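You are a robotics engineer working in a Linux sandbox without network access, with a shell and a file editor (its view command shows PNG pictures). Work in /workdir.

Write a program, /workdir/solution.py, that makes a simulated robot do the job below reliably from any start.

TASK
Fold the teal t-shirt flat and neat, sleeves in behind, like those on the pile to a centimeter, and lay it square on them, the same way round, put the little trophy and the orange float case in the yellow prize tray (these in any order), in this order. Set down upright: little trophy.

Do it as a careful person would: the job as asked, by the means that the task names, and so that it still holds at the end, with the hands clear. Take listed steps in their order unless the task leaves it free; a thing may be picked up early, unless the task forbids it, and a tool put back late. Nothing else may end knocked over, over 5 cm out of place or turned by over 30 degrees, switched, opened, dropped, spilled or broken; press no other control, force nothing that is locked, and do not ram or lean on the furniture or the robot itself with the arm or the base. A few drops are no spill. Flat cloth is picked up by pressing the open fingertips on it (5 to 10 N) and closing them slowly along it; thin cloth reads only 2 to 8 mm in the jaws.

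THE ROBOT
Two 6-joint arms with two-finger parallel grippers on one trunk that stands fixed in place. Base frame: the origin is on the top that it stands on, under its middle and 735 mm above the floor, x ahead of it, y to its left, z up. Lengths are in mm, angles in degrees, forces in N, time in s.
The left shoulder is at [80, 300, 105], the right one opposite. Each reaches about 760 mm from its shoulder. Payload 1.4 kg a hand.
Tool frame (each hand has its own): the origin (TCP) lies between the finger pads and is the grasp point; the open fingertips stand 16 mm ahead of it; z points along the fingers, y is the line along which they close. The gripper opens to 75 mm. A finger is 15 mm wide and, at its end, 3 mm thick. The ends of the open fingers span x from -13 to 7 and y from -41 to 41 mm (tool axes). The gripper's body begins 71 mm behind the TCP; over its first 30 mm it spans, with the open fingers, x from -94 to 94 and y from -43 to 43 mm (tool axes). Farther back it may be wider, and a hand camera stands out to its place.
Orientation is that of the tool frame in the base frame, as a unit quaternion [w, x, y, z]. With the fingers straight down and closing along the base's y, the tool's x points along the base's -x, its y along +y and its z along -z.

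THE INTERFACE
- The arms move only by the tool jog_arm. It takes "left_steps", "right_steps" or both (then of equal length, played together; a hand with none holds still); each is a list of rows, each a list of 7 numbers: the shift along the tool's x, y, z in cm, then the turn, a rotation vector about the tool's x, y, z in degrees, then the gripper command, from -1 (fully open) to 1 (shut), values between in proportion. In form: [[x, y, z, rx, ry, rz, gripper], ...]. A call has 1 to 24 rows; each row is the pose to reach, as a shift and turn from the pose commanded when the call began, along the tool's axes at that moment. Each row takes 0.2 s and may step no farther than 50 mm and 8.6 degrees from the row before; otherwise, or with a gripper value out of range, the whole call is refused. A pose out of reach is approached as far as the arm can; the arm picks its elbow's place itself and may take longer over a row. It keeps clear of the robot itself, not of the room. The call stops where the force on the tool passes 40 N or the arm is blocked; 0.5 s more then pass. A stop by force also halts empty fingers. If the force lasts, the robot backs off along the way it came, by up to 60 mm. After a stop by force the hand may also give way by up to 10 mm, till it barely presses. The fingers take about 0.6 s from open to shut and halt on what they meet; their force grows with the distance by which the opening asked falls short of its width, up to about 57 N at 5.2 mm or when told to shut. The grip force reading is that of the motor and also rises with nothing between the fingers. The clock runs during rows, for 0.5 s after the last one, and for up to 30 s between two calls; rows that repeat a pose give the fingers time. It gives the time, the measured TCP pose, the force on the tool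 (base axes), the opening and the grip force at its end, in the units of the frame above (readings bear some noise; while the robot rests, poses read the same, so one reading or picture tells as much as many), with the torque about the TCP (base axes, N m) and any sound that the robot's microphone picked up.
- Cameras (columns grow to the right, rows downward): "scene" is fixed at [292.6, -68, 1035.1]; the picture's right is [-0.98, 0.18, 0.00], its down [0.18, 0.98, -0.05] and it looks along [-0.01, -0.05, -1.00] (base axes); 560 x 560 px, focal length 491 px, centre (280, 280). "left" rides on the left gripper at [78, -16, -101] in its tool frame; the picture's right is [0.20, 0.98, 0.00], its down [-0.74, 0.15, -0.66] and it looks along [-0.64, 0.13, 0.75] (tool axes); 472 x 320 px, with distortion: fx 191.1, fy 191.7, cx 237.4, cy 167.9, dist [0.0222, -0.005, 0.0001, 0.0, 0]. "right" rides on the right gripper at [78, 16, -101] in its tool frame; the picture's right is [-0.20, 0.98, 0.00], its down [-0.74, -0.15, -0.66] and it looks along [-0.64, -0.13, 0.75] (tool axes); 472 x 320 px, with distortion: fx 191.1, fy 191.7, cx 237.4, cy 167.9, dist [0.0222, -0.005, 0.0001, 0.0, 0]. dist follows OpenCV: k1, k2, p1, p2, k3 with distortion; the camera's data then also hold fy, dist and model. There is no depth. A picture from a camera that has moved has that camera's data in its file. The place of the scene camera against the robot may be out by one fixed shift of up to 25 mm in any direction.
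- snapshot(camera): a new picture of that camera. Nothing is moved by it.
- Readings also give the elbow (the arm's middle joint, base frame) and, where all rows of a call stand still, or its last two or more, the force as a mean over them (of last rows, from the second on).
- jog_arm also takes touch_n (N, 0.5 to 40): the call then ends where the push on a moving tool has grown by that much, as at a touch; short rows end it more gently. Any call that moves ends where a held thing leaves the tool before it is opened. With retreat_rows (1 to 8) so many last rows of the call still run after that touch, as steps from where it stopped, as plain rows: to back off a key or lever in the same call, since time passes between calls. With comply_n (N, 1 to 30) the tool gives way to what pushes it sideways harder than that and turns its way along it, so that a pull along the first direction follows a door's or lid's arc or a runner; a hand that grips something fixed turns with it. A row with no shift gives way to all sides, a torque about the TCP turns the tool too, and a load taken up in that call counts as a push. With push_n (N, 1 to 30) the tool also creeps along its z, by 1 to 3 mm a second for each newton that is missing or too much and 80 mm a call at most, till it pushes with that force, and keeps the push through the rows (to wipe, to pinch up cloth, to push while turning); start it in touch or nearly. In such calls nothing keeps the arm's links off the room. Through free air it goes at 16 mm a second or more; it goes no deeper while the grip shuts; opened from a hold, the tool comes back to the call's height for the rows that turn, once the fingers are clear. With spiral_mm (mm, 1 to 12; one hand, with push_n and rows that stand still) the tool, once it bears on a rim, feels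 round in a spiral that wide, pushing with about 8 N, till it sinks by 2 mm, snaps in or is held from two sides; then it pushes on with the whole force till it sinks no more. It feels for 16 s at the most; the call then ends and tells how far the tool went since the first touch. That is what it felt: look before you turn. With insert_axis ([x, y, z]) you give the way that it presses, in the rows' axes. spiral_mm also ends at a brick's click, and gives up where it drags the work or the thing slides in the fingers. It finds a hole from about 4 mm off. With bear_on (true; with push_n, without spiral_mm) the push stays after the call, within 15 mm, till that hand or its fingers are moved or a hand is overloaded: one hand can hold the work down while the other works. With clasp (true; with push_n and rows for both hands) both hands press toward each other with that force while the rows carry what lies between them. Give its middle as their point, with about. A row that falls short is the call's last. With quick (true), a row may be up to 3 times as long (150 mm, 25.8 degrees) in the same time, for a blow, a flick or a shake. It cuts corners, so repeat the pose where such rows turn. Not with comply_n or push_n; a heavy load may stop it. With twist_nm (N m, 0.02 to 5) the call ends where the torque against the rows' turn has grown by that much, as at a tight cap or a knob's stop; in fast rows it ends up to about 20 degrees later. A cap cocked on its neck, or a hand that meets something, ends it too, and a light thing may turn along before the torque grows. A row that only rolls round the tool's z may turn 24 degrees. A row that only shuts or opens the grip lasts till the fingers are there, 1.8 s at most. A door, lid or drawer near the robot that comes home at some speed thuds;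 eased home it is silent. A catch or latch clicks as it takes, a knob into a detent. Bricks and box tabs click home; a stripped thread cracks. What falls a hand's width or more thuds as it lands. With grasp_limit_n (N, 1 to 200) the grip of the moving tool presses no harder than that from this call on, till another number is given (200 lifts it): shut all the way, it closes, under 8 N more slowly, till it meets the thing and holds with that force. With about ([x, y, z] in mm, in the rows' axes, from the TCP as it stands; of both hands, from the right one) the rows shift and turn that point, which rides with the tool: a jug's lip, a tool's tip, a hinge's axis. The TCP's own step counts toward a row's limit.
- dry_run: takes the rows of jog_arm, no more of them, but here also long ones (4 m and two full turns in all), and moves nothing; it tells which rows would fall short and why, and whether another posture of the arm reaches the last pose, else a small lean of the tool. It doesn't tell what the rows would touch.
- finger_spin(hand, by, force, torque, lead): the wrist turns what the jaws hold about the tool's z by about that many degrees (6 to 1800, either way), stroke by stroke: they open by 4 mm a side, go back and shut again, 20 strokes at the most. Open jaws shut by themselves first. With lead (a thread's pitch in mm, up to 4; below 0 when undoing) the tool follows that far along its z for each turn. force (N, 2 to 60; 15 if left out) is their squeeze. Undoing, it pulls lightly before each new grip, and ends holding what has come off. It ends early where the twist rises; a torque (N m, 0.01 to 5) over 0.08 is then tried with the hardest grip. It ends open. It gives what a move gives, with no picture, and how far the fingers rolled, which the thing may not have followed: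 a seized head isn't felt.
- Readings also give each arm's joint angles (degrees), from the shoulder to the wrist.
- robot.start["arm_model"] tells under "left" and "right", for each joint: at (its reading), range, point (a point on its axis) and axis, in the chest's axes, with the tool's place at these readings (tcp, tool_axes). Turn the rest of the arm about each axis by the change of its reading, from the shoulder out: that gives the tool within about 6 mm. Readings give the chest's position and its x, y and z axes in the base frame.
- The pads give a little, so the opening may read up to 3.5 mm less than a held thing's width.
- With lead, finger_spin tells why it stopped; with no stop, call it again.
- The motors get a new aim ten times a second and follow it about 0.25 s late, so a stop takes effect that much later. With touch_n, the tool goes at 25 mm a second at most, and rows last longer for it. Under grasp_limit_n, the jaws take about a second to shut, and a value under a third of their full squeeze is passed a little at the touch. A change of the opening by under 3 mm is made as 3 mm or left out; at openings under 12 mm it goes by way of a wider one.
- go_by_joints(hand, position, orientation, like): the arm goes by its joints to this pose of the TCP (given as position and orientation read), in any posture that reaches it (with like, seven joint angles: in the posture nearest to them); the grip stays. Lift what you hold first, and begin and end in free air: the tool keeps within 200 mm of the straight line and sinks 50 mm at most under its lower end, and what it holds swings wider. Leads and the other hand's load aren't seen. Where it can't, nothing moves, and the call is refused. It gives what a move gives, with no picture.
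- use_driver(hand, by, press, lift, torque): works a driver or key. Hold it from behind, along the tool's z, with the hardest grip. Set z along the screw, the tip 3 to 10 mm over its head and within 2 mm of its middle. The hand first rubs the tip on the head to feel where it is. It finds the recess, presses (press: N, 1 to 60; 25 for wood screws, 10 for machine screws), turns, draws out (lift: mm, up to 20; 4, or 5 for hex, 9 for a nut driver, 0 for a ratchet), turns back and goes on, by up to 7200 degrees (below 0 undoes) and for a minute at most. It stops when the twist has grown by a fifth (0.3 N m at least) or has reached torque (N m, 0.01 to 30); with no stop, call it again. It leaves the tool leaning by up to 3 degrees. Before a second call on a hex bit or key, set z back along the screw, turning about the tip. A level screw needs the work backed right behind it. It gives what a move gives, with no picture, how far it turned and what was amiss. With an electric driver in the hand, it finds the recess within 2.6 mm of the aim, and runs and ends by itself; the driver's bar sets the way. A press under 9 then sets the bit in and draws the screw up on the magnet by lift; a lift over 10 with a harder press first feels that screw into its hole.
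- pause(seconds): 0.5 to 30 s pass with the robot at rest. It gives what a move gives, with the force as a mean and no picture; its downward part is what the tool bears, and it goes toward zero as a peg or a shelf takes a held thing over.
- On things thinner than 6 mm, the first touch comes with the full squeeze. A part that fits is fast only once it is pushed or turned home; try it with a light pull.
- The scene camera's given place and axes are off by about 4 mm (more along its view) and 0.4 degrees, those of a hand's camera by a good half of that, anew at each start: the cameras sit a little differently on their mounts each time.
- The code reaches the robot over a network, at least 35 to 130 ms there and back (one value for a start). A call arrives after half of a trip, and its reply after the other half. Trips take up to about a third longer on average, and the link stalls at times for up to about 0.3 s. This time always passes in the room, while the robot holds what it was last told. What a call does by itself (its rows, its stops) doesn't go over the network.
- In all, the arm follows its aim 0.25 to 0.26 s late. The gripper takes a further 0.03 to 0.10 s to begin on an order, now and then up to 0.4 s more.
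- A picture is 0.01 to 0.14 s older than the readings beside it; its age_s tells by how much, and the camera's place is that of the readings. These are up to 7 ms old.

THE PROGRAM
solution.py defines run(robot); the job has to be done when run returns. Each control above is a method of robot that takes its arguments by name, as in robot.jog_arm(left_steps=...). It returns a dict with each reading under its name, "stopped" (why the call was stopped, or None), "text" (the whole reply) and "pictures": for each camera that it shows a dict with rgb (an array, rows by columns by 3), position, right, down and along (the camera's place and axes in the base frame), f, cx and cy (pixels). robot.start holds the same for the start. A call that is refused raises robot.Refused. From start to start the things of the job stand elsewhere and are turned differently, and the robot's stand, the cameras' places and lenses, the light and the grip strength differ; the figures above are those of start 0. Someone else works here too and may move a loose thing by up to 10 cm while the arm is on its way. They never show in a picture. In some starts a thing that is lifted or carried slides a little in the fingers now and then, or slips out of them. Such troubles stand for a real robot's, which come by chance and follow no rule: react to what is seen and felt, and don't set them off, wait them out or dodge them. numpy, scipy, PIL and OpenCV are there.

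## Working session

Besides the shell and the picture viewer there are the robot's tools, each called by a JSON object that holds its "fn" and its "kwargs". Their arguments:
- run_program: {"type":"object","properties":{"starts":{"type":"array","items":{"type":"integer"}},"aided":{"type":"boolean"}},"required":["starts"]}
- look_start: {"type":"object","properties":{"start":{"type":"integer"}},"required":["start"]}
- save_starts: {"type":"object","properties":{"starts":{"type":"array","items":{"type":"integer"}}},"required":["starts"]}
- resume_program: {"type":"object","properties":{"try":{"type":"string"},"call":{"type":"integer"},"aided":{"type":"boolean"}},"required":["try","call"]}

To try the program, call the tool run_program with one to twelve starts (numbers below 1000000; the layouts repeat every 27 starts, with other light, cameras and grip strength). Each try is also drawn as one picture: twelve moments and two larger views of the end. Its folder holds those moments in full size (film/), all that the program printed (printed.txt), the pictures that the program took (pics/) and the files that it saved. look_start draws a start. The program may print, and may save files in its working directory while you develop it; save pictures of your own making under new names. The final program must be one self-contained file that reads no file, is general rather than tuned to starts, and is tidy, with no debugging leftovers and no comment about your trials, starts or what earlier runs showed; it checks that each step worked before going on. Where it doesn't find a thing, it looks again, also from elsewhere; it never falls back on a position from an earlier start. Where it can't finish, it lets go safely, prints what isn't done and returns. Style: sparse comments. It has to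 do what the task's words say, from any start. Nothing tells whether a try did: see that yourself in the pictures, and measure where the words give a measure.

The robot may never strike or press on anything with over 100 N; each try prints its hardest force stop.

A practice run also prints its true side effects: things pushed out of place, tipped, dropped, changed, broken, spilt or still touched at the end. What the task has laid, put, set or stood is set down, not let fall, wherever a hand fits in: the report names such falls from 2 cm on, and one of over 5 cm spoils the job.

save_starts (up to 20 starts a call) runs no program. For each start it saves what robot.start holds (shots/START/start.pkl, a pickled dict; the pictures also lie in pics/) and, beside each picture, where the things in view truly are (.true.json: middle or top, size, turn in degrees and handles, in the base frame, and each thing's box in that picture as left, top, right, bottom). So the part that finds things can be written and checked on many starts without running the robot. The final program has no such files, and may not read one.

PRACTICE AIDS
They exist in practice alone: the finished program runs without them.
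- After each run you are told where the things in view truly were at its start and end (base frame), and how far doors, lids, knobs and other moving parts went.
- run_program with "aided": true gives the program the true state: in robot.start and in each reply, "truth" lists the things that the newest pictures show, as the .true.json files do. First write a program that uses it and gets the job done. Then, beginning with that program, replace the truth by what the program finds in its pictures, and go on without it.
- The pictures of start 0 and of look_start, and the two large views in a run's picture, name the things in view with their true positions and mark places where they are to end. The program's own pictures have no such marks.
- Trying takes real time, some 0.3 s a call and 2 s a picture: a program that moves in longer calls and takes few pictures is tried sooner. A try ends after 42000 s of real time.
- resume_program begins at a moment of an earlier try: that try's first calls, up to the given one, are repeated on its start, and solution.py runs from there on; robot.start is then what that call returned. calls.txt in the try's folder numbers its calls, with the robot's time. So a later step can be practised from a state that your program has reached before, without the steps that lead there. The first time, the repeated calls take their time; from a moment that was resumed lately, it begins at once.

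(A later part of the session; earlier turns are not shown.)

{"fn": "run_program", "kwargs": {"starts": [1000,1001,1002,1003,1004,1005,1006,1007,1008,1009,1010,1011], "aided": false}}

```text
start 1000: the program ran to its end; ended at 339 s after 284 calls; force stops 0; side effects: none; picture: runs/067_start1000/film.png
truly, at the start (base frame, mm): teal t-shirt middle [424.0, -116.0, 2.0], its own corners (two of the hem, then the upper outer ends) [[654.0, 52.0, 2.0], [657.0, -281.0, 2.0], [311.0, -369.0, 3.0], [307.0, 135.0, 3.0]], the middle of its top edge [221.0, -117.0, 2.0], 100% lying open; little trophy middle [446.0, -376.0, 26.0], turned 111.0 degrees; derby tray top [287.0, -437.0, 4.0], turned 79.0 degrees; orange float case middle [530.0, -442.0, 11.0], turned -148.0 degrees; folded teal t-shirt middle [444.0, 287.0, 31.0], turned 84.0 degrees; folded teal t-shirt middle [445.0, 289.0, 10.0], turned 82.0 degrees; sinker tin middle [352.0, 455.0, 8.0], turned 90.0 degrees; spoon case middle [442.0, 457.0, 8.0], turned 82.0 degrees; jig case middle [532.0, 460.0, 8.0], turned 96.0 degrees; yellow prize tray middle [287.0, -437.0, 14.0], turned 79.0 degrees; flat box left back ear middle [355.0, 541.0, 2.0], turned to 0.0 degrees (shut 90.0, open 0.0); flat box left side middle [449.0, 541.0, 2.0], turned to 0.0 degrees (shut 90.0, open 0.0); flat box left front ear middle [545.0, 541.0, 2.0], turned to -0.0 degrees (shut 90.0, open 0.0); flat box back wall middle [354.0, 655.0, 2.0], turned to -0.0 degrees (shut 90.0, open 0.0); flat box middle [449.0, 655.0, 2.0], turned 90.0 degrees; flat box front wall middle [543.0, 655.0, 2.0], turned to -0.0 degrees (shut 90.0, open 0.0)
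truly, at the end (base frame, mm): teal t-shirt middle [459.0, 286.0, 55.0], its own corners (two of the hem, then the upper outer ends) [[378.0, 268.0, 51.0], [388.0, 310.0, 51.0], [454.0, 261.0, 49.0], [423.0, 337.0, 56.0]], the middle of its top edge [344.0, 299.0, 43.0], 27% lying open; little trophy middle [267.0, -428.0, 30.0], turned 77.0 degrees; derby tray top [287.0, -437.0, 4.0], turned 79.0 degrees; orange float case middle [317.0, -444.0, 15.0], turned 167.0 degrees; yellow prize tray middle [287.0, -437.0, 14.0], turned 79.0 degrees; folded teal t-shirt middle [444.0, 287.0, 31.0], turned 84.0 degrees; folded teal t-shirt middle [445.0, 289.0, 10.0], turned 82.0 degrees; jig case middle [532.0, 460.0, 8.0], turned 96.0 degrees
truly, parts that move: flat box left back ear turns from 90 (shut) to 0 (open) degrees: 0 at the start, 0 to 0 on the way, 0 at the end; flat box left side turns from 90 (shut) to 0 (open) degrees: 0 at the start, 0 to 0 on the way, 0 at the end; flat box left front ear turns from 90 (shut) to 0 (open) degrees: -0 at the start, -0 to -0 on the way, -0 at the end; flat box back wall turns from 90 (shut) to 0 (open) degrees: -0 at the start, -0 to -0 on the way, -0 at the end; flat box front wall turns from 90 (shut) to 0 (open) degrees: -0 at the start, -0 to -0 on the way, -0 at the end; flat box left lid wing turns from 90 (shut) to 0 (open) degrees: 0 at the start, 0 to 0 on the way, 0 at the end; flat box lid turns from 90 (shut) to 0 (open) degrees: -0 at the start, -0 to -0 on the way, -0 at the end; flat box right back ear turns from 90 (shut) to 0 (open) degrees: 0 at the start, 0 to 0 on the way, 0 at the end

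start 1001: the program ran to its end; ended at 317 s after 275 calls; force stops 0; side effects: none; picture: runs/067_start1001/film.png
truly, at the start (base frame, mm): teal t-shirt middle [380.0, -17.0, 2.0], its own corners (two of the hem, then the upper outer ends) [[616.0, 144.0, 2.0], [607.0, -189.0, 2.0], [258.0, -266.0, 3.0], [272.0, 238.0, 3.0]], the middle of its top edge [177.0, -12.0, 2.0], 100% lying open; little trophy middle [511.0, -269.0, 26.0], turned -44.0 degrees; derby tray top [361.0, -326.0, 4.0], turned 91.0 degrees; orange float case middle [493.0, -370.0, 11.0], turned -48.0 degrees; yellow prize tray middle [361.0, -326.0, 14.0], turned 91.0 degrees; folded teal t-shirt middle [340.0, 391.0, 31.0], turned 106.0 degrees; folded teal t-shirt middle [341.0, 382.0, 10.0], turned 103.0 degrees; spoon case middle [392.0, 557.0, 8.0], turned 82.0 degrees; jig case middle [482.0, 560.0, 8.0], turned 96.0 degrees; flat box left side middle [399.0, 641.0, 2.0], turned to 0.0 degrees (shut 90.0, open 0.0); flat box left front ear middle [495.0, 641.0, 2.0], turned to -0.0 degrees (shut 90.0, open 0.0)
truly, at the end (base frame, mm): teal t-shirt middle [354.0, 392.0, 54.0], its own corners (two of the hem, then the upper outer ends) [[282.0, 352.0, 54.0], [270.0, 394.0, 56.0], [363.0, 376.0, 48.0], [304.0, 422.0, 55.0]], the middle of its top edge [247.0, 360.0, 43.0], 27% lying open; little trophy middle [335.0, -326.0, 30.0], turned -89.0 degrees; derby tray top [361.0, -326.0, 4.0], turned 91.0 degrees; orange float case middle [390.0, -326.0, 15.0], turned 1.0 degrees; folded teal t-shirt middle [341.0, 382.0, 10.0], turned 103.0 degrees; yellow prize tray middle [361.0, -326.0, 14.0], turned 91.0 degrees
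truly, parts that move: flat box left side turns from 90 (shut) to 0 (open) degrees: 0 at the start, 0 to 0 on the way, 0 at the end; flat box left front ear turns from 90 (shut) to 0 (open) degrees: -0 at the start, -0 to -0 on the way, -0 at the end; flat box left lid wing turns from 90 (shut) to 0 (open) degrees: 0 at the start, 0 to 0 on the way, 0 at the end; flat box lid turns from 90 (shut) to 0 (open) degrees: -0 at the start, -0 to -0 on the way, -0 at the end; flat box lid flap turns from 90 (shut) to 0 (open) degrees: 0 at the start, 0 to 0 on the way, 0 at the end; flat box back wall turns from 90 (shut) to 0 (open) degrees: -0 at the start, -0 to -0 on the way, -0 at the end; flat box right lid wing turns from 90 (shut) to 0 (open) degrees: 0 at the start, 0 to 0 on the way, 0 at the end; flat box left back ear turns from 90 (shut) to 0 (open) degrees: 0 at the start, 0 to 0 on the way, 0 at the end

start 1002: the program ran to its end; ended at 283 s after 261 calls; force stops 0; side effects: none; picture: runs/067_start1002/film.png
truly, at the start (base frame, mm): teal t-shirt middle [356.0, -110.0, 2.0], its own corners (two of the hem, then the upper outer ends) [[587.0, 57.0, 2.0], [587.0, -276.0, 2.0], [241.0, -362.0, 3.0], [241.0, 142.0, 3.0]], the middle of its top edge [153.0, -110.0, 2.0], 100% lying open; little trophy middle [447.0, -472.0, 26.0], turned -104.0 degrees; derby tray top [283.0, -436.0, 4.0], turned 79.0 degrees; orange float case middle [411.0, -371.0, 11.0], turned 102.0 degrees; folded teal t-shirt middle [328.0, 306.0, 31.0], turned 96.0 degrees; folded teal t-shirt middle [328.0, 299.0, 10.0], turned 94.0 degrees; spoon case middle [392.0, 457.0, 8.0], turned 82.0 degrees; jig case middle [482.0, 460.0, 8.0], turned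 96.0 degrees; sinker tin middle [302.0, 455.0, 8.0], turned 90.0 degrees; yellow prize tray middle [283.0, -436.0, 14.0], turned 79.0 degrees; flat box left side middle [399.0, 541.0, 2.0], turned to 0.0 degrees (shut 90.0, open 0.0); flat box left back ear middle [305.0, 541.0, 2.0], turned to 0.0 degrees (shut 90.0, open 0.0); flat box left front ear middle [495.0, 541.0, 2.0], turned to -0.0 degrees (shut 90.0, open 0.0); flat box middle [399.0, 655.0, 2.0], turned 90.0 degrees; flat box front wall middle [493.0, 655.0, 2.0], turned to -0.0 degrees (shut 90.0, open 0.0); flat box wall top middle [519.0, 655.0, 2.0], turned to -0.0 degrees (shut 90.0, open 0.0)
truly, at the end (base frame, mm): teal t-shirt middle [339.0, 305.0, 55.0], its own corners (two of the hem, then the upper outer ends) [[259.0, 255.0, 52.0], [256.0, 325.0, 59.0], [342.0, 285.0, 47.0], [311.0, 350.0, 54.0]], the middle of its top edge [222.0, 308.0, 43.0], 28% lying open; little trophy middle [256.0, -431.0, 30.0], turned -101.0 degrees; derby tray top [283.0, -436.0, 4.0], turned 79.0 degrees; orange float case middle [307.0, -442.0, 15.0], turned 169.0 degrees; yellow prize tray middle [283.0, -436.0, 14.0], turned 79.0 degrees; folded teal t-shirt middle [328.0, 306.0, 31.0], turned 96.0 degrees; folded teal t-shirt middle [328.0, 299.0, 10.0], turned 94.0 degrees
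truly, parts that move: flat box left side turns from 90 (shut) to 0 (open) degrees: 0 at the start, 0 to 0 on the way, 0 at the end; flat box left back ear turns from 90 (shut) to 0 (open) degrees: 0 at the start, 0 to 0 on the way, 0 at the end; flat box left front ear turns from 90 (shut) to 0 (open) degrees: -0 at the start, -0 to -0 on the way, -0 at the end; flat box front wall turns from 90 (shut) to 0 (open) degrees: -0 at the start, -0 to -0 on the way, -0 at the end; flat box wall top turns from 90 (shut) to 0 (open) degrees: -0 at the start, -0 to -0 on the way, -0 at the end; flat box left lid wing turns from 90 (shut) to 0 (open) degrees: 0 at the start, 0 to 0 on the way, 0 at the end; flat box lid turns from 90 (shut) to 0 (open) degrees: -0 at the start, -0 to -0 on the way, -0 at the end; flat box lid flap turns from 90 (shut) to 0 (open) degrees: 0 at the start, 0 to 0 on the way, 0 at the end

start 1003: the program ran to its end; ended at 299 s after 265 calls; force stops 0; side effects: none; picture: runs/067_start1003/film.png
truly, at the start (base frame, mm): teal t-shirt middle [385.0, -16.0, 2.0], its own corners (two of the hem, then the upper outer ends) [[613.0, 155.0, 2.0], [620.0, -178.0, 2.0], [277.0, -270.0, 5.0], [265.0, 234.0, 3.0]], the middle of its top edge [182.0, -20.0, 2.0], 100% lying open; little trophy middle [447.0, -241.0, 26.0], turned 66.0 degrees; derby tray top [326.0, -326.0, 4.0], turned 91.0 degrees; orange float case middle [494.0, -390.0, 11.0], turned 125.0 degrees; folded teal t-shirt middle [464.0, 398.0, 31.0], turned 94.0 degrees; folded teal t-shirt middle [463.0, 393.0, 10.0], turned 91.0 degrees; yellow prize tray middle [326.0, -326.0, 14.0], turned 91.0 degrees; sinker tin middle [352.0, 555.0, 8.0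], turned 90.0 degrees; spoon case middle [442.0, 557.0, 8.0], turned 82.0 degrees; jig case middle [532.0, 560.0, 8.0], turned 96.0 degrees; flat box left back ear middle [355.0, 641.0, 2.0], turned to 0.0 degrees (shut 90.0, open 0.0); flat box left side middle [449.0, 641.0, 2.0], turned to 0.0 degrees (shut 90.0, open 0.0); flat box left front ear middle [545.0, 641.0, 2.0], turned to -0.0 degrees (shut 90.0, open 0.0)
truly, at the end (base frame, mm): teal t-shirt middle [480.0, 401.0, 55.0], its own corners (two of the hem, then the upper outer ends) [[385.0, 373.0, 54.0], [386.0, 421.0, 52.0], [444.0, 358.0, 63.0], [505.0, 422.0, 46.0]], the middle of its top edge [367.0, 390.0, 43.0], 27% lying open; little trophy middle [367.0, -325.0, 30.0], turned 91.0 degrees; derby tray top [326.0, -326.0, 4.0], turned 91.0 degrees; orange float case middle [309.0, -325.0, 15.0], turned -179.0 degrees; yellow prize tray middle [326.0, -326.0, 14.0], turned 91.0 degrees
truly, parts that move: flat box left back ear turns from 90 (shut) to 0 (open) degrees: 0 at the start, 0 to 0 on the way, 0 at the end; flat box left side turns from 90 (shut) to 0 (open) degrees: 0 at the start, 0 to 0 on the way, 0 at the end; flat box left front ear turns from 90 (shut) to 0 (open) degrees: -0 at the start, -0 to -0 on the way, -0 at the end; flat box lid flap turns from 90 (shut) to 0 (open) degrees: 0 at the start, 0 to 0 on the way, 0 at the end; flat box lid turns from 90 (shut) to 0 (open) degrees: -0 at the start, -0 to -0 on the way, -0 at the end; flat box left lid wing turns from 90 (shut) to 0 (open) degrees: 0 at the start, 0 to 0 on the way, 0 at the end; flat box back wall turns from 90 (shut) to 0 (open) degrees: -0 at the start, -0 to -0 on the way, -0 at the end; flat box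 front wall turns from 90 (shut) to 0 (open) degrees: -0 at the start, -0 to -0 on the way, -0 at the end

start 1004: the program ran to its end; ended at 321 s after 288 calls; force stops 0; side effects: none; picture: runs/067_start1004/film.png
truly, at the start (base frame, mm): teal t-shirt middle [306.0, -60.0, 2.0], its own corners (two of the hem, then the upper outer ends) [[537.0, 107.0, 2.0], [537.0, -226.0, 2.0], [191.0, -312.0, 3.0], [191.0, 192.0, 3.0]], the middle of its top edge [103.0, -60.0, 2.0], 100% lying open; little trophy middle [477.0, -285.0, 26.0], turned 128.0 degrees; derby tray top [223.0, -402.0, 4.0], turned 106.0 degrees; orange float case middle [490.0, -402.0, 11.0], turned 153.0 degrees; folded teal t-shirt middle [336.0, 343.0, 31.0], turned 83.0 degrees; folded teal t-shirt middle [337.0, 345.0, 10.0], turned 80.0 degrees; jig case middle [432.0, 510.0, 8.0], turned 96.0 degrees; yellow prize tray middle [223.0, -402.0, 14.0], turned 106.0 degrees; spoon case middle [342.0, 507.0, 8.0], turned 82.0 degrees; flat box left side middle [349.0, 591.0, 2.0], turned to 0.0 degrees (shut 90.0, open 0.0); flat box left front ear middle [445.0, 591.0, 2.0], turned to -0.0 degrees (shut 90.0, open 0.0); flat box front wall middle [443.0, 705.0, 2.0], turned to -0.0 degrees (shut 90.0, open 0.0); flat box middle [349.0, 705.0, 2.0], turned 90.0 degrees; flat box wall top middle [469.0, 705.0, 2.0], turned to -0.0 degrees (shut 90.0, open 0.0); flat box inner wall middle [494.0, 705.0, 2.0], turned to 0.0 degrees (shut 90.0, open 0.0)
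truly, at the end (base frame, mm): teal t-shirt middle [351.0, 340.0, 55.0], its own corners (two of the hem, then the upper outer ends) [[260.0, 298.0, 57.0], [266.0, 365.0, 52.0], [344.0, 290.0, 50.0], [313.0, 380.0, 56.0]], the middle of its top edge [242.0, 356.0, 43.0], 27% lying open; little trophy middle [252.0, -391.0, 30.0], turned 105.0 degrees; derby tray top [223.0, -402.0, 4.0], turned 106.0 degrees; orange float case middle [203.0, -405.0, 15.0], turned -164.0 degrees; yellow prize tray middle [223.0, -402.0, 14.0], turned 106.0 degrees; folded teal t-shirt middle [336.0, 343.0, 31.0], turned 83.0 degrees; folded teal t-shirt middle [337.0, 345.0, 10.0], turned 80.0 degrees
truly, parts that move: flat box left side turns from 90 (shut) to 0 (open) degrees: 0 at the start, 0 to 0 on the way, 0 at the end; flat box left front ear turns from 90 (shut) to 0 (open) degrees: -0 at the start, -0 to -0 on the way, -0 at the end; flat box front wall turns from 90 (shut) to 0 (open) degrees: -0 at the start, -0 to -0 on the way, -0 at the end; flat box wall top turns from 90 (shut) to 0 (open) degrees: -0 at the start, -0 to -0 on the way, -0 at the end; flat box inner wall turns from 90 (shut) to 0 (open) degrees: 0 at the start, 0 to 0 on the way, 0 at the end; flat box left lid wing turns from 90 (shut) to 0 (open) degrees: 0 at the start, 0 to 0 on the way, 0 at the end; flat box left back ear turns from 90 (shut) to 0 (open) degrees: 0 at the start, 0 to 0 on the way, 0 at the end; flat box lid turns from 90 (shut) to 0 (open) degrees: -0 at the start, -0 to -0 on the way, -0 at the end

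start 1005: the program ran to its end; ended at 307 s after 257 calls; force stops 0; side effects: none; picture: runs/067_start1005/film.png
truly, at the start (base frame, mm): teal t-shirt middle [356.0, -110.0, 2.0], its own corners (two of the hem, then the upper outer ends) [[587.0, 57.0, 2.0], [587.0, -276.0, 2.0], [241.0, -362.0, 3.0], [241.0, 142.0, 3.0]], the middle of its top edge [153.0, -110.0, 2.0], 100% lying open; little trophy middle [559.0, -314.0, 26.0], turned -123.0 degrees; derby tray top [349.0, -459.0, 4.0], turned 40.0 degrees; orange float case middle [453.0, -336.0, 11.0], turned -160.0 degrees; folded teal t-shirt middle [430.0, 260.0, 31.0], turned 88.0 degrees; folded teal t-shirt middle [432.0, 259.0, 10.0], turned 85.0 degrees; spoon case middle [392.0, 457.0, 8.0], turned 82.0 degrees; jig case middle [482.0, 460.0, 8.0], turned 96.0 degrees; sinker tin middle [302.0, 455.0, 8.0], turned 90.0 degrees; yellow prize tray middle [349.0, -459.0, 14.0], turned 40.0 degrees; flat box left side middle [399.0, 541.0, 2.0], turned to 0.0 degrees (shut 90.0, open 0.0); flat box left back ear middle [305.0, 541.0, 2.0], turned to 0.0 degrees (shut 90.0, open 0.0); flat box left front ear middle [495.0, 541.0, 2.0], turned to -0.0 degrees (shut 90.0, open 0.0); flat box middle [399.0, 655.0, 2.0], turned 90.0 degrees; flat box back wall middle [304.0, 655.0, 2.0], turned to -0.0 degrees (shut 90.0, open 0.0); flat box front wall middle [493.0, 655.0, 2.0], turned to -0.0 degrees (shut 90.0, open 0.0)
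truly, at the end (base frame, mm): teal t-shirt middle [442.0, 259.0, 54.0], its own corners (two of the hem, then the upper outer ends) [[367.0, 241.0, 51.0], [370.0, 289.0, 52.0], [419.0, 209.0, 51.0], [397.0, 308.0, 57.0]], the middle of its top edge [325.0, 273.0, 43.0], 28% lying open; little trophy middle [334.0, -436.0, 30.0], turned -140.0 degrees; derby tray top [349.0, -459.0, 4.0], turned 40.0 degrees; orange float case middle [368.0, -478.0, 15.0], turned 129.0 degrees; yellow prize tray middle [349.0, -459.0, 14.0], turned 40.0 degrees; folded teal t-shirt middle [430.0, 260.0, 31.0], turned 88.0 degrees; folded teal t-shirt middle [432.0, 259.0, 10.0], turned 85.0 degrees
truly, parts that move: flat box left side turns from 90 (shut) to 0 (open) degrees: 0 at the start, 0 to 0 on the way, 0 at the end; flat box left back ear turns from 90 (shut) to 0 (open) degrees: 0 at the start, 0 to 0 on the way, 0 at the end; flat box left front ear turns from 90 (shut) to 0 (open) degrees: -0 at the start, -0 to -0 on the way, -0 at the end; flat box back wall turns from 90 (shut) to 0 (open) degrees: -0 at the start, -0 to -0 on the way, -0 at the end; flat box front wall turns from 90 (shut) to 0 (open) degrees: -0 at the start, -0 to -0 on the way, -0 at the end; flat box left lid wing turns from 90 (shut) to 0 (open) degrees: 0 at the start, 0 to 0 on the way, 0 at the end; flat box lid turns from 90 (shut) to 0 (open) degrees: -0 at the start, -0 to -0 on the way, -0 at the end; flat box right lid wing turns from 90 (shut) to 0 (open) degrees: 0 at the start, 0 to 0 on the way, 0 at the end

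start 1006: the program ran to its end; ended at 210 s after 198 calls; force stops 0; side effects: none; picture: runs/067_start1006/film.png
truly, at the start (base frame, mm): teal t-shirt middle [406.0, -60.0, 2.0], its own corners (two of the hem, then the upper outer ends) [[637.0, 107.0, 2.0], [637.0, -226.0, 2.0], [291.0, -312.0, 3.0], [291.0, 192.0, 3.0]], the middle of its top edge [203.0, -60.0, 2.0], 100% lying open; little trophy middle [521.0, -291.0, 26.0], turned 59.0 degrees; derby tray top [376.0, -390.0, 4.0], turned 80.0 degrees; orange float case middle [518.0, -419.0, 11.0], turned 113.0 degrees; folded teal t-shirt middle [482.0, 328.0, 31.0], turned 68.0 degrees; folded teal t-shirt middle [484.0, 319.0, 10.0], turned 65.0 degrees; sinker tin middle [352.0, 505.0, 8.0], turned 90.0 degrees; spoon case middle [442.0, 507.0, 8.0], turned 82.0 degrees; jig case middle [532.0, 510.0, 8.0], turned 96.0 degrees; yellow prize tray middle [376.0, -390.0, 14.0], turned 80.0 degrees; flat box left back ear middle [355.0, 591.0, 2.0], turned to 0.0 degrees (shut 90.0, open 0.0); flat box left side middle [449.0, 591.0, 2.0], turned to 0.0 degrees (shut 90.0, open 0.0); flat box left front ear middle [545.0, 591.0, 2.0], turned to -0.0 degrees (shut 90.0, open 0.0); flat box middle [449.0, 705.0, 2.0], turned 90.0 degrees; flat box front wall middle [543.0, 705.0, 2.0], turned to -0.0 degrees (shut 90.0, open 0.0)
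truly, at the end (base frame, mm): teal t-shirt middle [286.0, 14.0, 5.0], its own corners (two of the hem, then the upper outer ends) [[507.0, 57.0, 15.0], [516.0, -122.0, 3.0], [182.0, -98.0, 11.0], [177.0, -14.0, 10.0]], the middle of its top edge [85.0, 43.0, 2.0], 75% lying open; little trophy middle [411.0, -396.0, 30.0], turned 81.0 degrees; derby tray top [376.0, -390.0, 4.0], turned 80.0 degrees; orange float case middle [352.0, -385.0, 15.0], turned 171.0 degrees; box leaflet middle [53.0, 705.0, 133.0], turned 90.0 degrees; yellow prize tray middle [376.0, -390.0, 14.0], turned 80.0 degrees; folded teal t-shirt middle [482.0, 328.0, 31.0], turned 68.0 degrees; folded teal t-shirt middle [484.0, 319.0, 10.0], turned 65.0 degrees
truly, parts that move: flat box left back ear turns from 90 (shut) to 0 (open) degrees: 0 at the start, 0 to 0 on the way, 0 at the end; flat box left side turns from 90 (shut) to 0 (open) degrees: 0 at the start, 0 to 0 on the way, 0 at the end; flat box left front ear turns from 90 (shut) to 0 (open) degrees: -0 at the start, -0 to -0 on the way, -0 at the end; flat box front wall turns from 90 (shut) to 0 (open) degrees: -0 at the start, -0 to -0 on the way, -0 at the end; flat box left lid wing turns from 90 (shut) to 0 (open) degrees: 0 at the start, 0 to 0 on the way, 0 at the end; flat box lid flap turns from 90 (shut) to 0 (open) degrees: 0 at the start, 0 to 0 on the way, 0 at the end; flat box lid turns from 90 (shut) to 0 (open) degrees: -0 at the start, -0 to -0 on the way, -0 at the end; flat box back wall turns from 90 (shut) to 0 (open) degrees: -0 at the start, -0 to -0 on the way, -0 at the end
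Not done, the t-shirt: the cloth slipped out of the fingers

start 1007: the program ran to its end; ended at 301 s after 255 calls; force stops 0; side effects: none; picture: runs/067_start1007/film.png
truly, at the start (base frame, mm): teal t-shirt middle [362.0, -67.0, 2.0], its own corners (two of the hem, then the upper outer ends) [[593.0, 100.0, 2.0], [594.0, -233.0, 2.0], [249.0, -319.0, 2.0], [247.0, 185.0, 3.0]], the middle of its top edge [159.0, -67.0, 2.0], 100% lying open; little trophy middle [452.0, -261.0, 26.0], turned 55.0 degrees; derby tray top [329.0, -391.0, 4.0], turned 82.0 degrees; orange float case middle [553.0, -437.0, 11.0], turned -86.0 degrees; folded teal t-shirt middle [432.0, 340.0, 31.0], turned 84.0 degrees; folded teal t-shirt middle [434.0, 342.0, 10.0], turned 82.0 degrees; spoon case middle [392.0, 507.0, 8.0], turned 82.0 degrees; sinker tin middle [302.0, 505.0, 8.0], turned 90.0 degrees; jig case middle [482.0, 510.0, 8.0], turned 96.0 degrees; yellow prize tray middle [329.0, -391.0, 14.0], turned 82.0 degrees; flat box left side middle [399.0, 591.0, 2.0], turned to 0.0 degrees (shut 90.0, open 0.0); flat box left front ear middle [495.0, 591.0, 2.0], turned to -0.0 degrees (shut 90.0, open 0.0); flat box middle [399.0, 705.0, 2.0], turned 90.0 degrees; flat box front wall middle [493.0, 705.0, 2.0], turned to -0.0 degrees (shut 90.0, open 0.0); flat box wall top middle [519.0, 705.0, 2.0], turned to -0.0 degrees (shut 90.0, open 0.0); flat box inner wall middle [544.0, 705.0, 2.0], turned to 0.0 degrees (shut 90.0, open 0.0)
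truly, at the end (base frame, mm): teal t-shirt middle [446.0, 339.0, 55.0], its own corners (two of the hem, then the upper outer ends) [[363.0, 318.0, 58.0], [369.0, 375.0, 51.0], [444.0, 307.0, 48.0], [407.0, 379.0, 55.0]], the middle of its top edge [333.0, 354.0, 43.0], 28% lying open; little trophy middle [366.0, -400.0, 30.0], turned 80.0 degrees; derby tray top [329.0, -391.0, 4.0], turned 82.0 degrees; orange float case middle [324.0, -392.0, 15.0], turned -99.0 degrees; yellow prize tray middle [329.0, -391.0, 14.0], turned 82.0 degrees; folded teal t-shirt middle [432.0, 341.0, 31.0], turned 85.0 degrees; folded teal t-shirt middle [434.0, 342.0, 10.0], turned 82.0 degrees
truly, parts that move: flat box left side turns from 90 (shut) to 0 (open) degrees: 0 at the start, 0 to 0 on the way, 0 at the end; flat box left front ear turns from 90 (shut) to 0 (open) degrees: -0 at the start, -0 to -0 on the way, -0 at the end; flat box front wall turns from 90 (shut) to 0 (open) degrees: -0 at the start, -0 to -0 on the way, -0 at the end; flat box wall top turns from 90 (shut) to 0 (open) degrees: -0 at the start, -0 to -0 on the way, -0 at the end; flat box inner wall turns from 90 (shut) to 0 (open) degrees: 0 at the start, 0 to 0 on the way, 0 at the end; flat box left lid wing turns from 90 (shut) to 0 (open) degrees: 0 at the start, 0 to 0 on the way, 0 at the end; flat box left back ear turns from 90 (shut) to 0 (open) degrees: 0 at the start, 0 to 0 on the way, 0 at the end; flat box lid turns from 90 (shut) to 0 (open) degrees: -0 at the start, -0 to -0 on the way, -0 at the end

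start 1008: the program ran to its end; ended at 303 s after 258 calls; force stops 0; side effects: none; picture: runs/067_start1008/film.png
truly, at the start (base frame, mm): teal t-shirt middle [373.0, 33.0, 2.0], its own corners (two of the hem, then the upper outer ends) [[604.0, 200.0, 2.0], [605.0, -133.0, 2.0], [259.0, -220.0, 3.0], [257.0, 285.0, 3.0]], the middle of its top edge [170.0, 32.0, 2.0], 100% lying open; little trophy middle [473.0, -248.0, 26.0], turned 82.0 degrees; derby tray top [273.0, -283.0, 4.0], turned 84.0 degrees; orange float case middle [562.0, -311.0, 11.0], turned 149.0 degrees; folded teal t-shirt middle [442.0, 454.0, 31.0], turned 97.0 degrees; folded teal t-shirt middle [442.0, 446.0, 10.0], turned 95.0 degrees; yellow prize tray middle [273.0, -283.0, 14.0], turned 84.0 degrees; spoon case middle [442.0, 607.0, 8.0], turned 82.0 degrees; jig case middle [532.0, 610.0, 8.0], turned 96.0 degrees; flat box left side middle [449.0, 691.0, 2.0], turned to 0.0 degrees (shut 90.0, open 0.0); flat box left front ear middle [545.0, 691.0, 2.0], turned to -0.0 degrees (shut 90.0, open 0.0)
truly, at the end (base frame, mm): teal t-shirt middle [461.0, 457.0, 54.0], its own corners (two of the hem, then the upper outer ends) [[387.0, 425.0, 50.0], [387.0, 479.0, 54.0], [422.0, 406.0, 57.0], [438.0, 477.0, 51.0]], the middle of its top edge [345.0, 436.0, 43.0], 29% lying open; little trophy middle [312.0, -288.0, 30.0], turned 83.0 degrees; derby tray top [273.0, -283.0, 4.0], turned 84.0 degrees; orange float case middle [258.0, -281.0, 15.0], turned 158.0 degrees; yellow prize tray middle [273.0, -283.0, 14.0], turned 84.0 degrees; folded teal t-shirt middle [442.0, 455.0, 31.0], turned 98.0 degrees; folded teal t-shirt middle [442.0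, 446.0, 10.0], turned 95.0 degrees
truly, parts that move: flat box left side turns from 90 (shut) to 0 (open) degrees: 0 at the start, 0 to 0 on the way, 0 at the end; flat box left front ear turns from 90 (shut) to 0 (open) degrees: -0 at the start, -0 to -0 on the way, -0 at the end; flat box left lid wing turns from 90 (shut) to 0 (open) degrees: 0 at the start, 0 to 0 on the way, 0 at the end; flat box left back ear turns from 90 (shut) to 0 (open) degrees: 0 at the start, 0 to 0 on the way, 0 at the end; flat box lid turns from 90 (shut) to 0 (open) degrees: -0 at the start, -0 to -0 on the way, -0 at the end; flat box back wall turns from 90 (shut) to 0 (open) degrees: -0 at the start, -0 to -0 on the way, -0 at the end; flat box lid flap turns from 90 (shut) to 0 (open) degrees: 0 at the start, 0 to 0 on the way, 0 at the end; flat box front wall turns from 90 (shut) to 0 (open) degrees: -0 at the start, -0 to -0 on the way, -0 at the end

start 1009: the program ran to its end; ended at 292 s after 253 calls; force stops 0; side effects: none; picture: runs/067_start1009/film.png
truly, at the start (base frame, mm): teal t-shirt middle [347.0, -18.0, 2.0], its own corners (two of the hem, then the upper outer ends) [[576.0, 152.0, 2.0], [581.0, -181.0, 2.0], [236.0, -272.0, 3.0], [229.0, 233.0, 3.0]], the middle of its top edge [144.0, -21.0, 2.0], 100% lying open; little trophy middle [541.0, -260.0, 26.0], turned 75.0 degrees; derby tray top [319.0, -345.0, 4.0], turned 103.0 degrees; orange float case middle [484.0, -341.0, 11.0], turned -83.0 degrees; folded teal t-shirt middle [346.0, 392.0, 31.0], turned 97.0 degrees; folded teal t-shirt middle [346.0, 385.0, 10.0], turned 94.0 degrees; yellow prize tray middle [319.0, -345.0, 14.0], turned 103.0 degrees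; spoon case middle [392.0, 557.0, 8.0], turned 82.0 degrees; jig case middle [482.0, 560.0, 8.0], turned 96.0 degrees; flat box left side middle [399.0, 641.0, 2.0], turned to 0.0 degrees (shut 90.0, open 0.0); flat box left front ear middle [495.0, 641.0, 2.0], turned to -0.0 degrees (shut 90.0, open 0.0)
truly, at the end (base frame, mm): teal t-shirt middle [365.0, 394.0, 55.0], its own corners (two of the hem, then the upper outer ends) [[298.0, 368.0, 52.0], [300.0, 394.0, 50.0], [346.0, 364.0, 51.0], [313.0, 433.0, 57.0]], the middle of its top edge [248.0, 374.0, 43.0], 28% lying open; little trophy middle [289.0, -351.0, 30.0], turned 103.0 degrees; derby tray top [319.0, -345.0, 4.0], turned 103.0 degrees; orange float case middle [342.0, -340.0, 15.0], turned 13.0 degrees; folded teal t-shirt middle [346.0, 393.0, 31.0], turned 97.0 degrees; folded teal t-shirt middle [346.0, 385.0, 10.0], turned 94.0 degrees; yellow prize tray middle [319.0, -345.0, 14.0], turned 103.0 degrees
truly, parts that move: flat box left side turns from 90 (shut) to 0 (open) degrees: 0 at the start, 0 to 0 on the way, 0 at the end; flat box left front ear turns from 90 (shut) to 0 (open) degrees: -0 at the start, -0 to -0 on the way, -0 at the end; flat box lid turns from 90 (shut) to 0 (open) degrees: -0 at the start, -0 to -0 on the way, -0 at the end; flat box lid flap turns from 90 (shut) to 0 (open) degrees: 0 at the start, 0 to 0 on the way, 0 at the end; flat box right lid wing turns from 90 (shut) to 0 (open) degrees: 0 at the start, 0 to 0 on the way, 0 at the end; flat box left back ear turns from 90 (shut) to 0 (open) degrees: 0 at the start, 0 to 0 on the way, 0 at the end; flat box back wall turns from 90 (shut) to 0 (open) degrees: -0 at the start, -0 to -0 on the way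, -0 at the end; flat box left lid wing turns from 90 (shut) to 0 (open) degrees: 0 at the start, 0 to 0 on the way, 0 at the end

start 1010: the program ran to its end; ended at 312 s after 282 calls; force stops 0; side effects: none; picture: runs/067_start1010/film.png
truly, at the start (base frame, mm): teal t-shirt middle [338.0, -19.0, 2.0], its own corners (two of the hem, then the upper outer ends) [[568.0, 149.0, 2.0], [571.0, -184.0, 2.0], [226.0, -272.0, 3.0], [221.0, 232.0, 3.0]], the middle of its top edge [135.0, -21.0, 2.0], 100% lying open; little trophy middle [404.0, -265.0, 26.0], turned 91.0 degrees; derby tray top [329.0, -350.0, 4.0], turned 88.0 degrees; orange float case middle [528.0, -273.0, 11.0], turned -147.0 degrees; folded teal t-shirt middle [409.0, 376.0, 31.0], turned 77.0 degrees; folded teal t-shirt middle [411.0, 375.0, 10.0], turned 74.0 degrees; yellow prize tray middle [329.0, -350.0, 14.0], turned 88.0 degrees; spoon case middle [392.0, 557.0, 8.0], turned 82.0 degrees; jig case middle [482.0, 560.0, 8.0], turned 96.0 degrees; flat box left side middle [399.0, 641.0, 2.0], turned to 0.0 degrees (shut 90.0, open 0.0); flat box left front ear middle [495.0, 641.0, 2.0], turned to -0.0 degrees (shut 90.0, open 0.0)
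truly, at the end (base frame, mm): teal t-shirt middle [422.0, 370.0, 54.0], its own corners (two of the hem, then the upper outer ends) [[341.0, 362.0, 54.0], [348.0, 410.0, 56.0], [376.0, 317.0, 55.0], [397.0, 414.0, 57.0]], the middle of its top edge [313.0, 405.0, 43.0], 27% lying open; little trophy middle [368.0, -347.0, 30.0], turned -2.0 degrees; derby tray top [329.0, -350.0, 4.0], turned 88.0 degrees; orange float case middle [315.0, -347.0, 15.0], turned 178.0 degrees; yellow prize tray middle [329.0, -350.0, 14.0], turned 88.0 degrees
truly, parts that move: flat box left side turns from 90 (shut) to 0 (open) degrees: 0 at the start, 0 to 0 on the way, 0 at the end; flat box left front ear turns from 90 (shut) to 0 (open) degrees: -0 at the start, -0 to -0 on the way, -0 at the end; flat box left lid wing turns from 90 (shut) to 0 (open) degrees: 0 at the start, 0 to 0 on the way, 0 at the end; flat box lid turns from 90 (shut) to 0 (open) degrees: -0 at the start, -0 to -0 on the way, -0 at the end; flat box lid flap turns from 90 (shut) to 0 (open) degrees: 0 at the start, 0 to 0 on the way, 0 at the end; flat box right lid wing turns from 90 (shut) to 0 (open) degrees: 0 at the start, 0 to 0 on the way, 0 at the end; flat box left back ear turns from 90 (shut) to 0 (open) degrees: 0 at the start, 0 to 0 on the way, 0 at the end; flat box back wall turns from 90 (shut) to 0 (open) degrees: -0 at the start, -0 to -0 on the way, -0 at the end

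start 1011: the program ran to its end; ended at 300 s after 255 calls; force stops 0; side effects: none; picture: runs/067_start1011/film.png
truly, at the start (base frame, mm): teal t-shirt middle [344.0, -117.0, 2.0], its own corners (two of the hem, then the upper outer ends) [[572.0, 54.0, 2.0], [579.0, -279.0, 2.0], [234.0, -372.0, 3.0], [224.0, 133.0, 3.0]], the middle of its top edge [141.0, -121.0, 2.0], 100% lying open; little trophy middle [511.0, -324.0, 26.0], turned -59.0 degrees; derby tray top [312.0, -472.0, 4.0], turned 95.0 degrees; orange float case middle [525.0, -456.0, 11.0], turned 95.0 degrees; folded teal t-shirt middle [352.0, 287.0, 31.0], turned 96.0 degrees; folded teal t-shirt middle [352.0, 280.0, 10.0], turned 94.0 degrees; spoon case middle [392.0, 457.0, 8.0], turned 82.0 degrees; sinker tin middle [302.0, 455.0, 8.0], turned 90.0 degrees; jig case middle [482.0, 460.0, 8.0], turned 96.0 degrees; yellow prize tray middle [312.0, -472.0, 14.0], turned 95.0 degrees; flat box left side middle [399.0, 541.0, 2.0], turned to 0.0 degrees (shut 90.0, open 0.0); flat box left back ear middle [305.0, 541.0, 2.0], turned to 0.0 degrees (shut 90.0, open 0.0); flat box left front ear middle [495.0, 541.0, 2.0], turned to -0.0 degrees (shut 90.0, open 0.0); flat box middle [399.0, 655.0, 2.0], turned 90.0 degrees; flat box front wall middle [493.0, 655.0, 2.0], turned to -0.0 degrees (shut 90.0, open 0.0); flat box wall top middle [519.0, 655.0, 2.0], turned to -0.0 degrees (shut 90.0, open 0.0)
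truly, at the end (base frame, mm): teal t-shirt middle [366.0, 287.0, 54.0], its own corners (two of the hem, then the upper outer ends) [[293.0, 242.0, 52.0], [291.0, 304.0, 57.0], [366.0, 260.0, 49.0], [316.0, 319.0, 59.0]], the middle of its top edge [251.0, 281.0, 43.0], 28% lying open; little trophy middle [347.0, -466.0, 30.0], turned 6.0 degrees; derby tray top [312.0, -472.0, 4.0], turned 95.0 degrees; orange float case middle [306.0, -471.0, 15.0], turned 96.0 degrees; yellow prize tray middle [312.0, -472.0, 14.0], turned 95.0 degrees
truly, parts that move: flat box left side turns from 90 (shut) to 0 (open) degrees: 0 at the start, 0 to 0 on the way, 0 at the end; flat box left back ear turns from 90 (shut) to 0 (open) degrees: 0 at the start, 0 to 0 on the way, 0 at the end; flat box left front ear turns from 90 (shut) to 0 (open) degrees: -0 at the start, -0 to -0 on the way, -0 at the end; flat box front wall turns from 90 (shut) to 0 (open) degrees: -0 at the start, -0 to -0 on the way, -0 at the end; flat box wall top turns from 90 (shut) to 0 (open) degrees: -0 at the start, -0 to -0 on the way, -0 at the end; flat box left lid wing turns from 90 (shut) to 0 (open) degrees: 0 at the start, 0 to 0 on the way, 0 at the end; flat box lid turns from 90 (shut) to 0 (open) degrees: -0 at the start, -0 to -0 on the way, -0 at the end; flat box back wall turns from 90 (shut) to 0 (open) degrees: -0 at the start, -0 to -0 on the way, -0 at the end
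```

```bash
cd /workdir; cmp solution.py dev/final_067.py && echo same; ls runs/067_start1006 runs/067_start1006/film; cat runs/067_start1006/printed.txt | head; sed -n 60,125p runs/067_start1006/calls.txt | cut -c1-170
```

```text
same
runs/067_start1006:
calls.txt
film
film.png
pics
printed.txt
solution.py

runs/067_start1006/film:
00_0s.png
01_18s.png
02_38s.png
03_56s.png
04_73s.png
05_84s.png
06_88s.png
07_106s.png
08_130s.png
09_159s.png
10_179s.png
11_210s.png
Not done, the t-shirt: the cloth slipped out of the fingers
60 50.9 s go_by_joints
61 52.2 s jog_arm
62 53.0 s jog_arm
63 54.0 s jog_arm
64 56.3 s jog_arm
65 57.6 s jog_arm
66 59.8 s go_by_joints
67 61.8 s go_by_joints
68 61.9 s snapshot
69 63.9 s go_by_joints
70 65.9 s go_by_joints
71 66.7 s jog_arm
72 67.6 s jog_arm
73 68.8 s jog_arm
74 70.7 s jog_arm
75 72.2 s jog_arm
76 73.0 s jog_arm
77 73.8 s jog_arm
78 74.8 s jog_arm
79 76.6 s jog_arm
80 77.6 s jog_arm
81 78.6 s jog_arm
82 80.7 s jog_arm
83 80.8 s snapshot
84 82.6 s jog_arm
85 82.7 s snapshot
86 84.3 s jog_arm
87 84.4 s snapshot
88 85.6 s jog_arm
89 85.7 s snapshot
90 86.6 s jog_arm
91 86.7 s snapshot
92 87.6 s jog_arm
93 87.7 s snapshot
94 90.2 s jog_arm
95 90.2 s snapshot
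96 92.1 s go_by_joints
97 94.3 s go_by_joints
98 94.4 s snapshot
99 97.5 s go_by_joints
100 99.4 s go_by_joints
101 100.7 s jog_arm
102 101.5 s jog_arm
103 102.5 s jog_arm
104 104.6 s jog_arm
105 105.8 s jog_arm
106 107.8 s go_by_joints
107 110.0 s go_by_joints
108 110.0 s snapshot
109 112.1 s go_by_joints
110 114.1 s go_by_joints
111 115.4 s jog_arm
112 116.3 s jog_arm
113 117.3 s jog_arm
114 119.1 s jog_arm
115 120.2 s jog_arm
116 121.1 s jog_arm
117 123.5 s jog_arm
118 124.3 s jog_arm
119 125.1 s jog_arm
120 125.9 s jog_arm
121 126.7 s jog_arm
122 127.7 s jog_arm
123 128.5 s jog_arm
124 129.3 s jog_arm
125 130.1 s jog_arm
```

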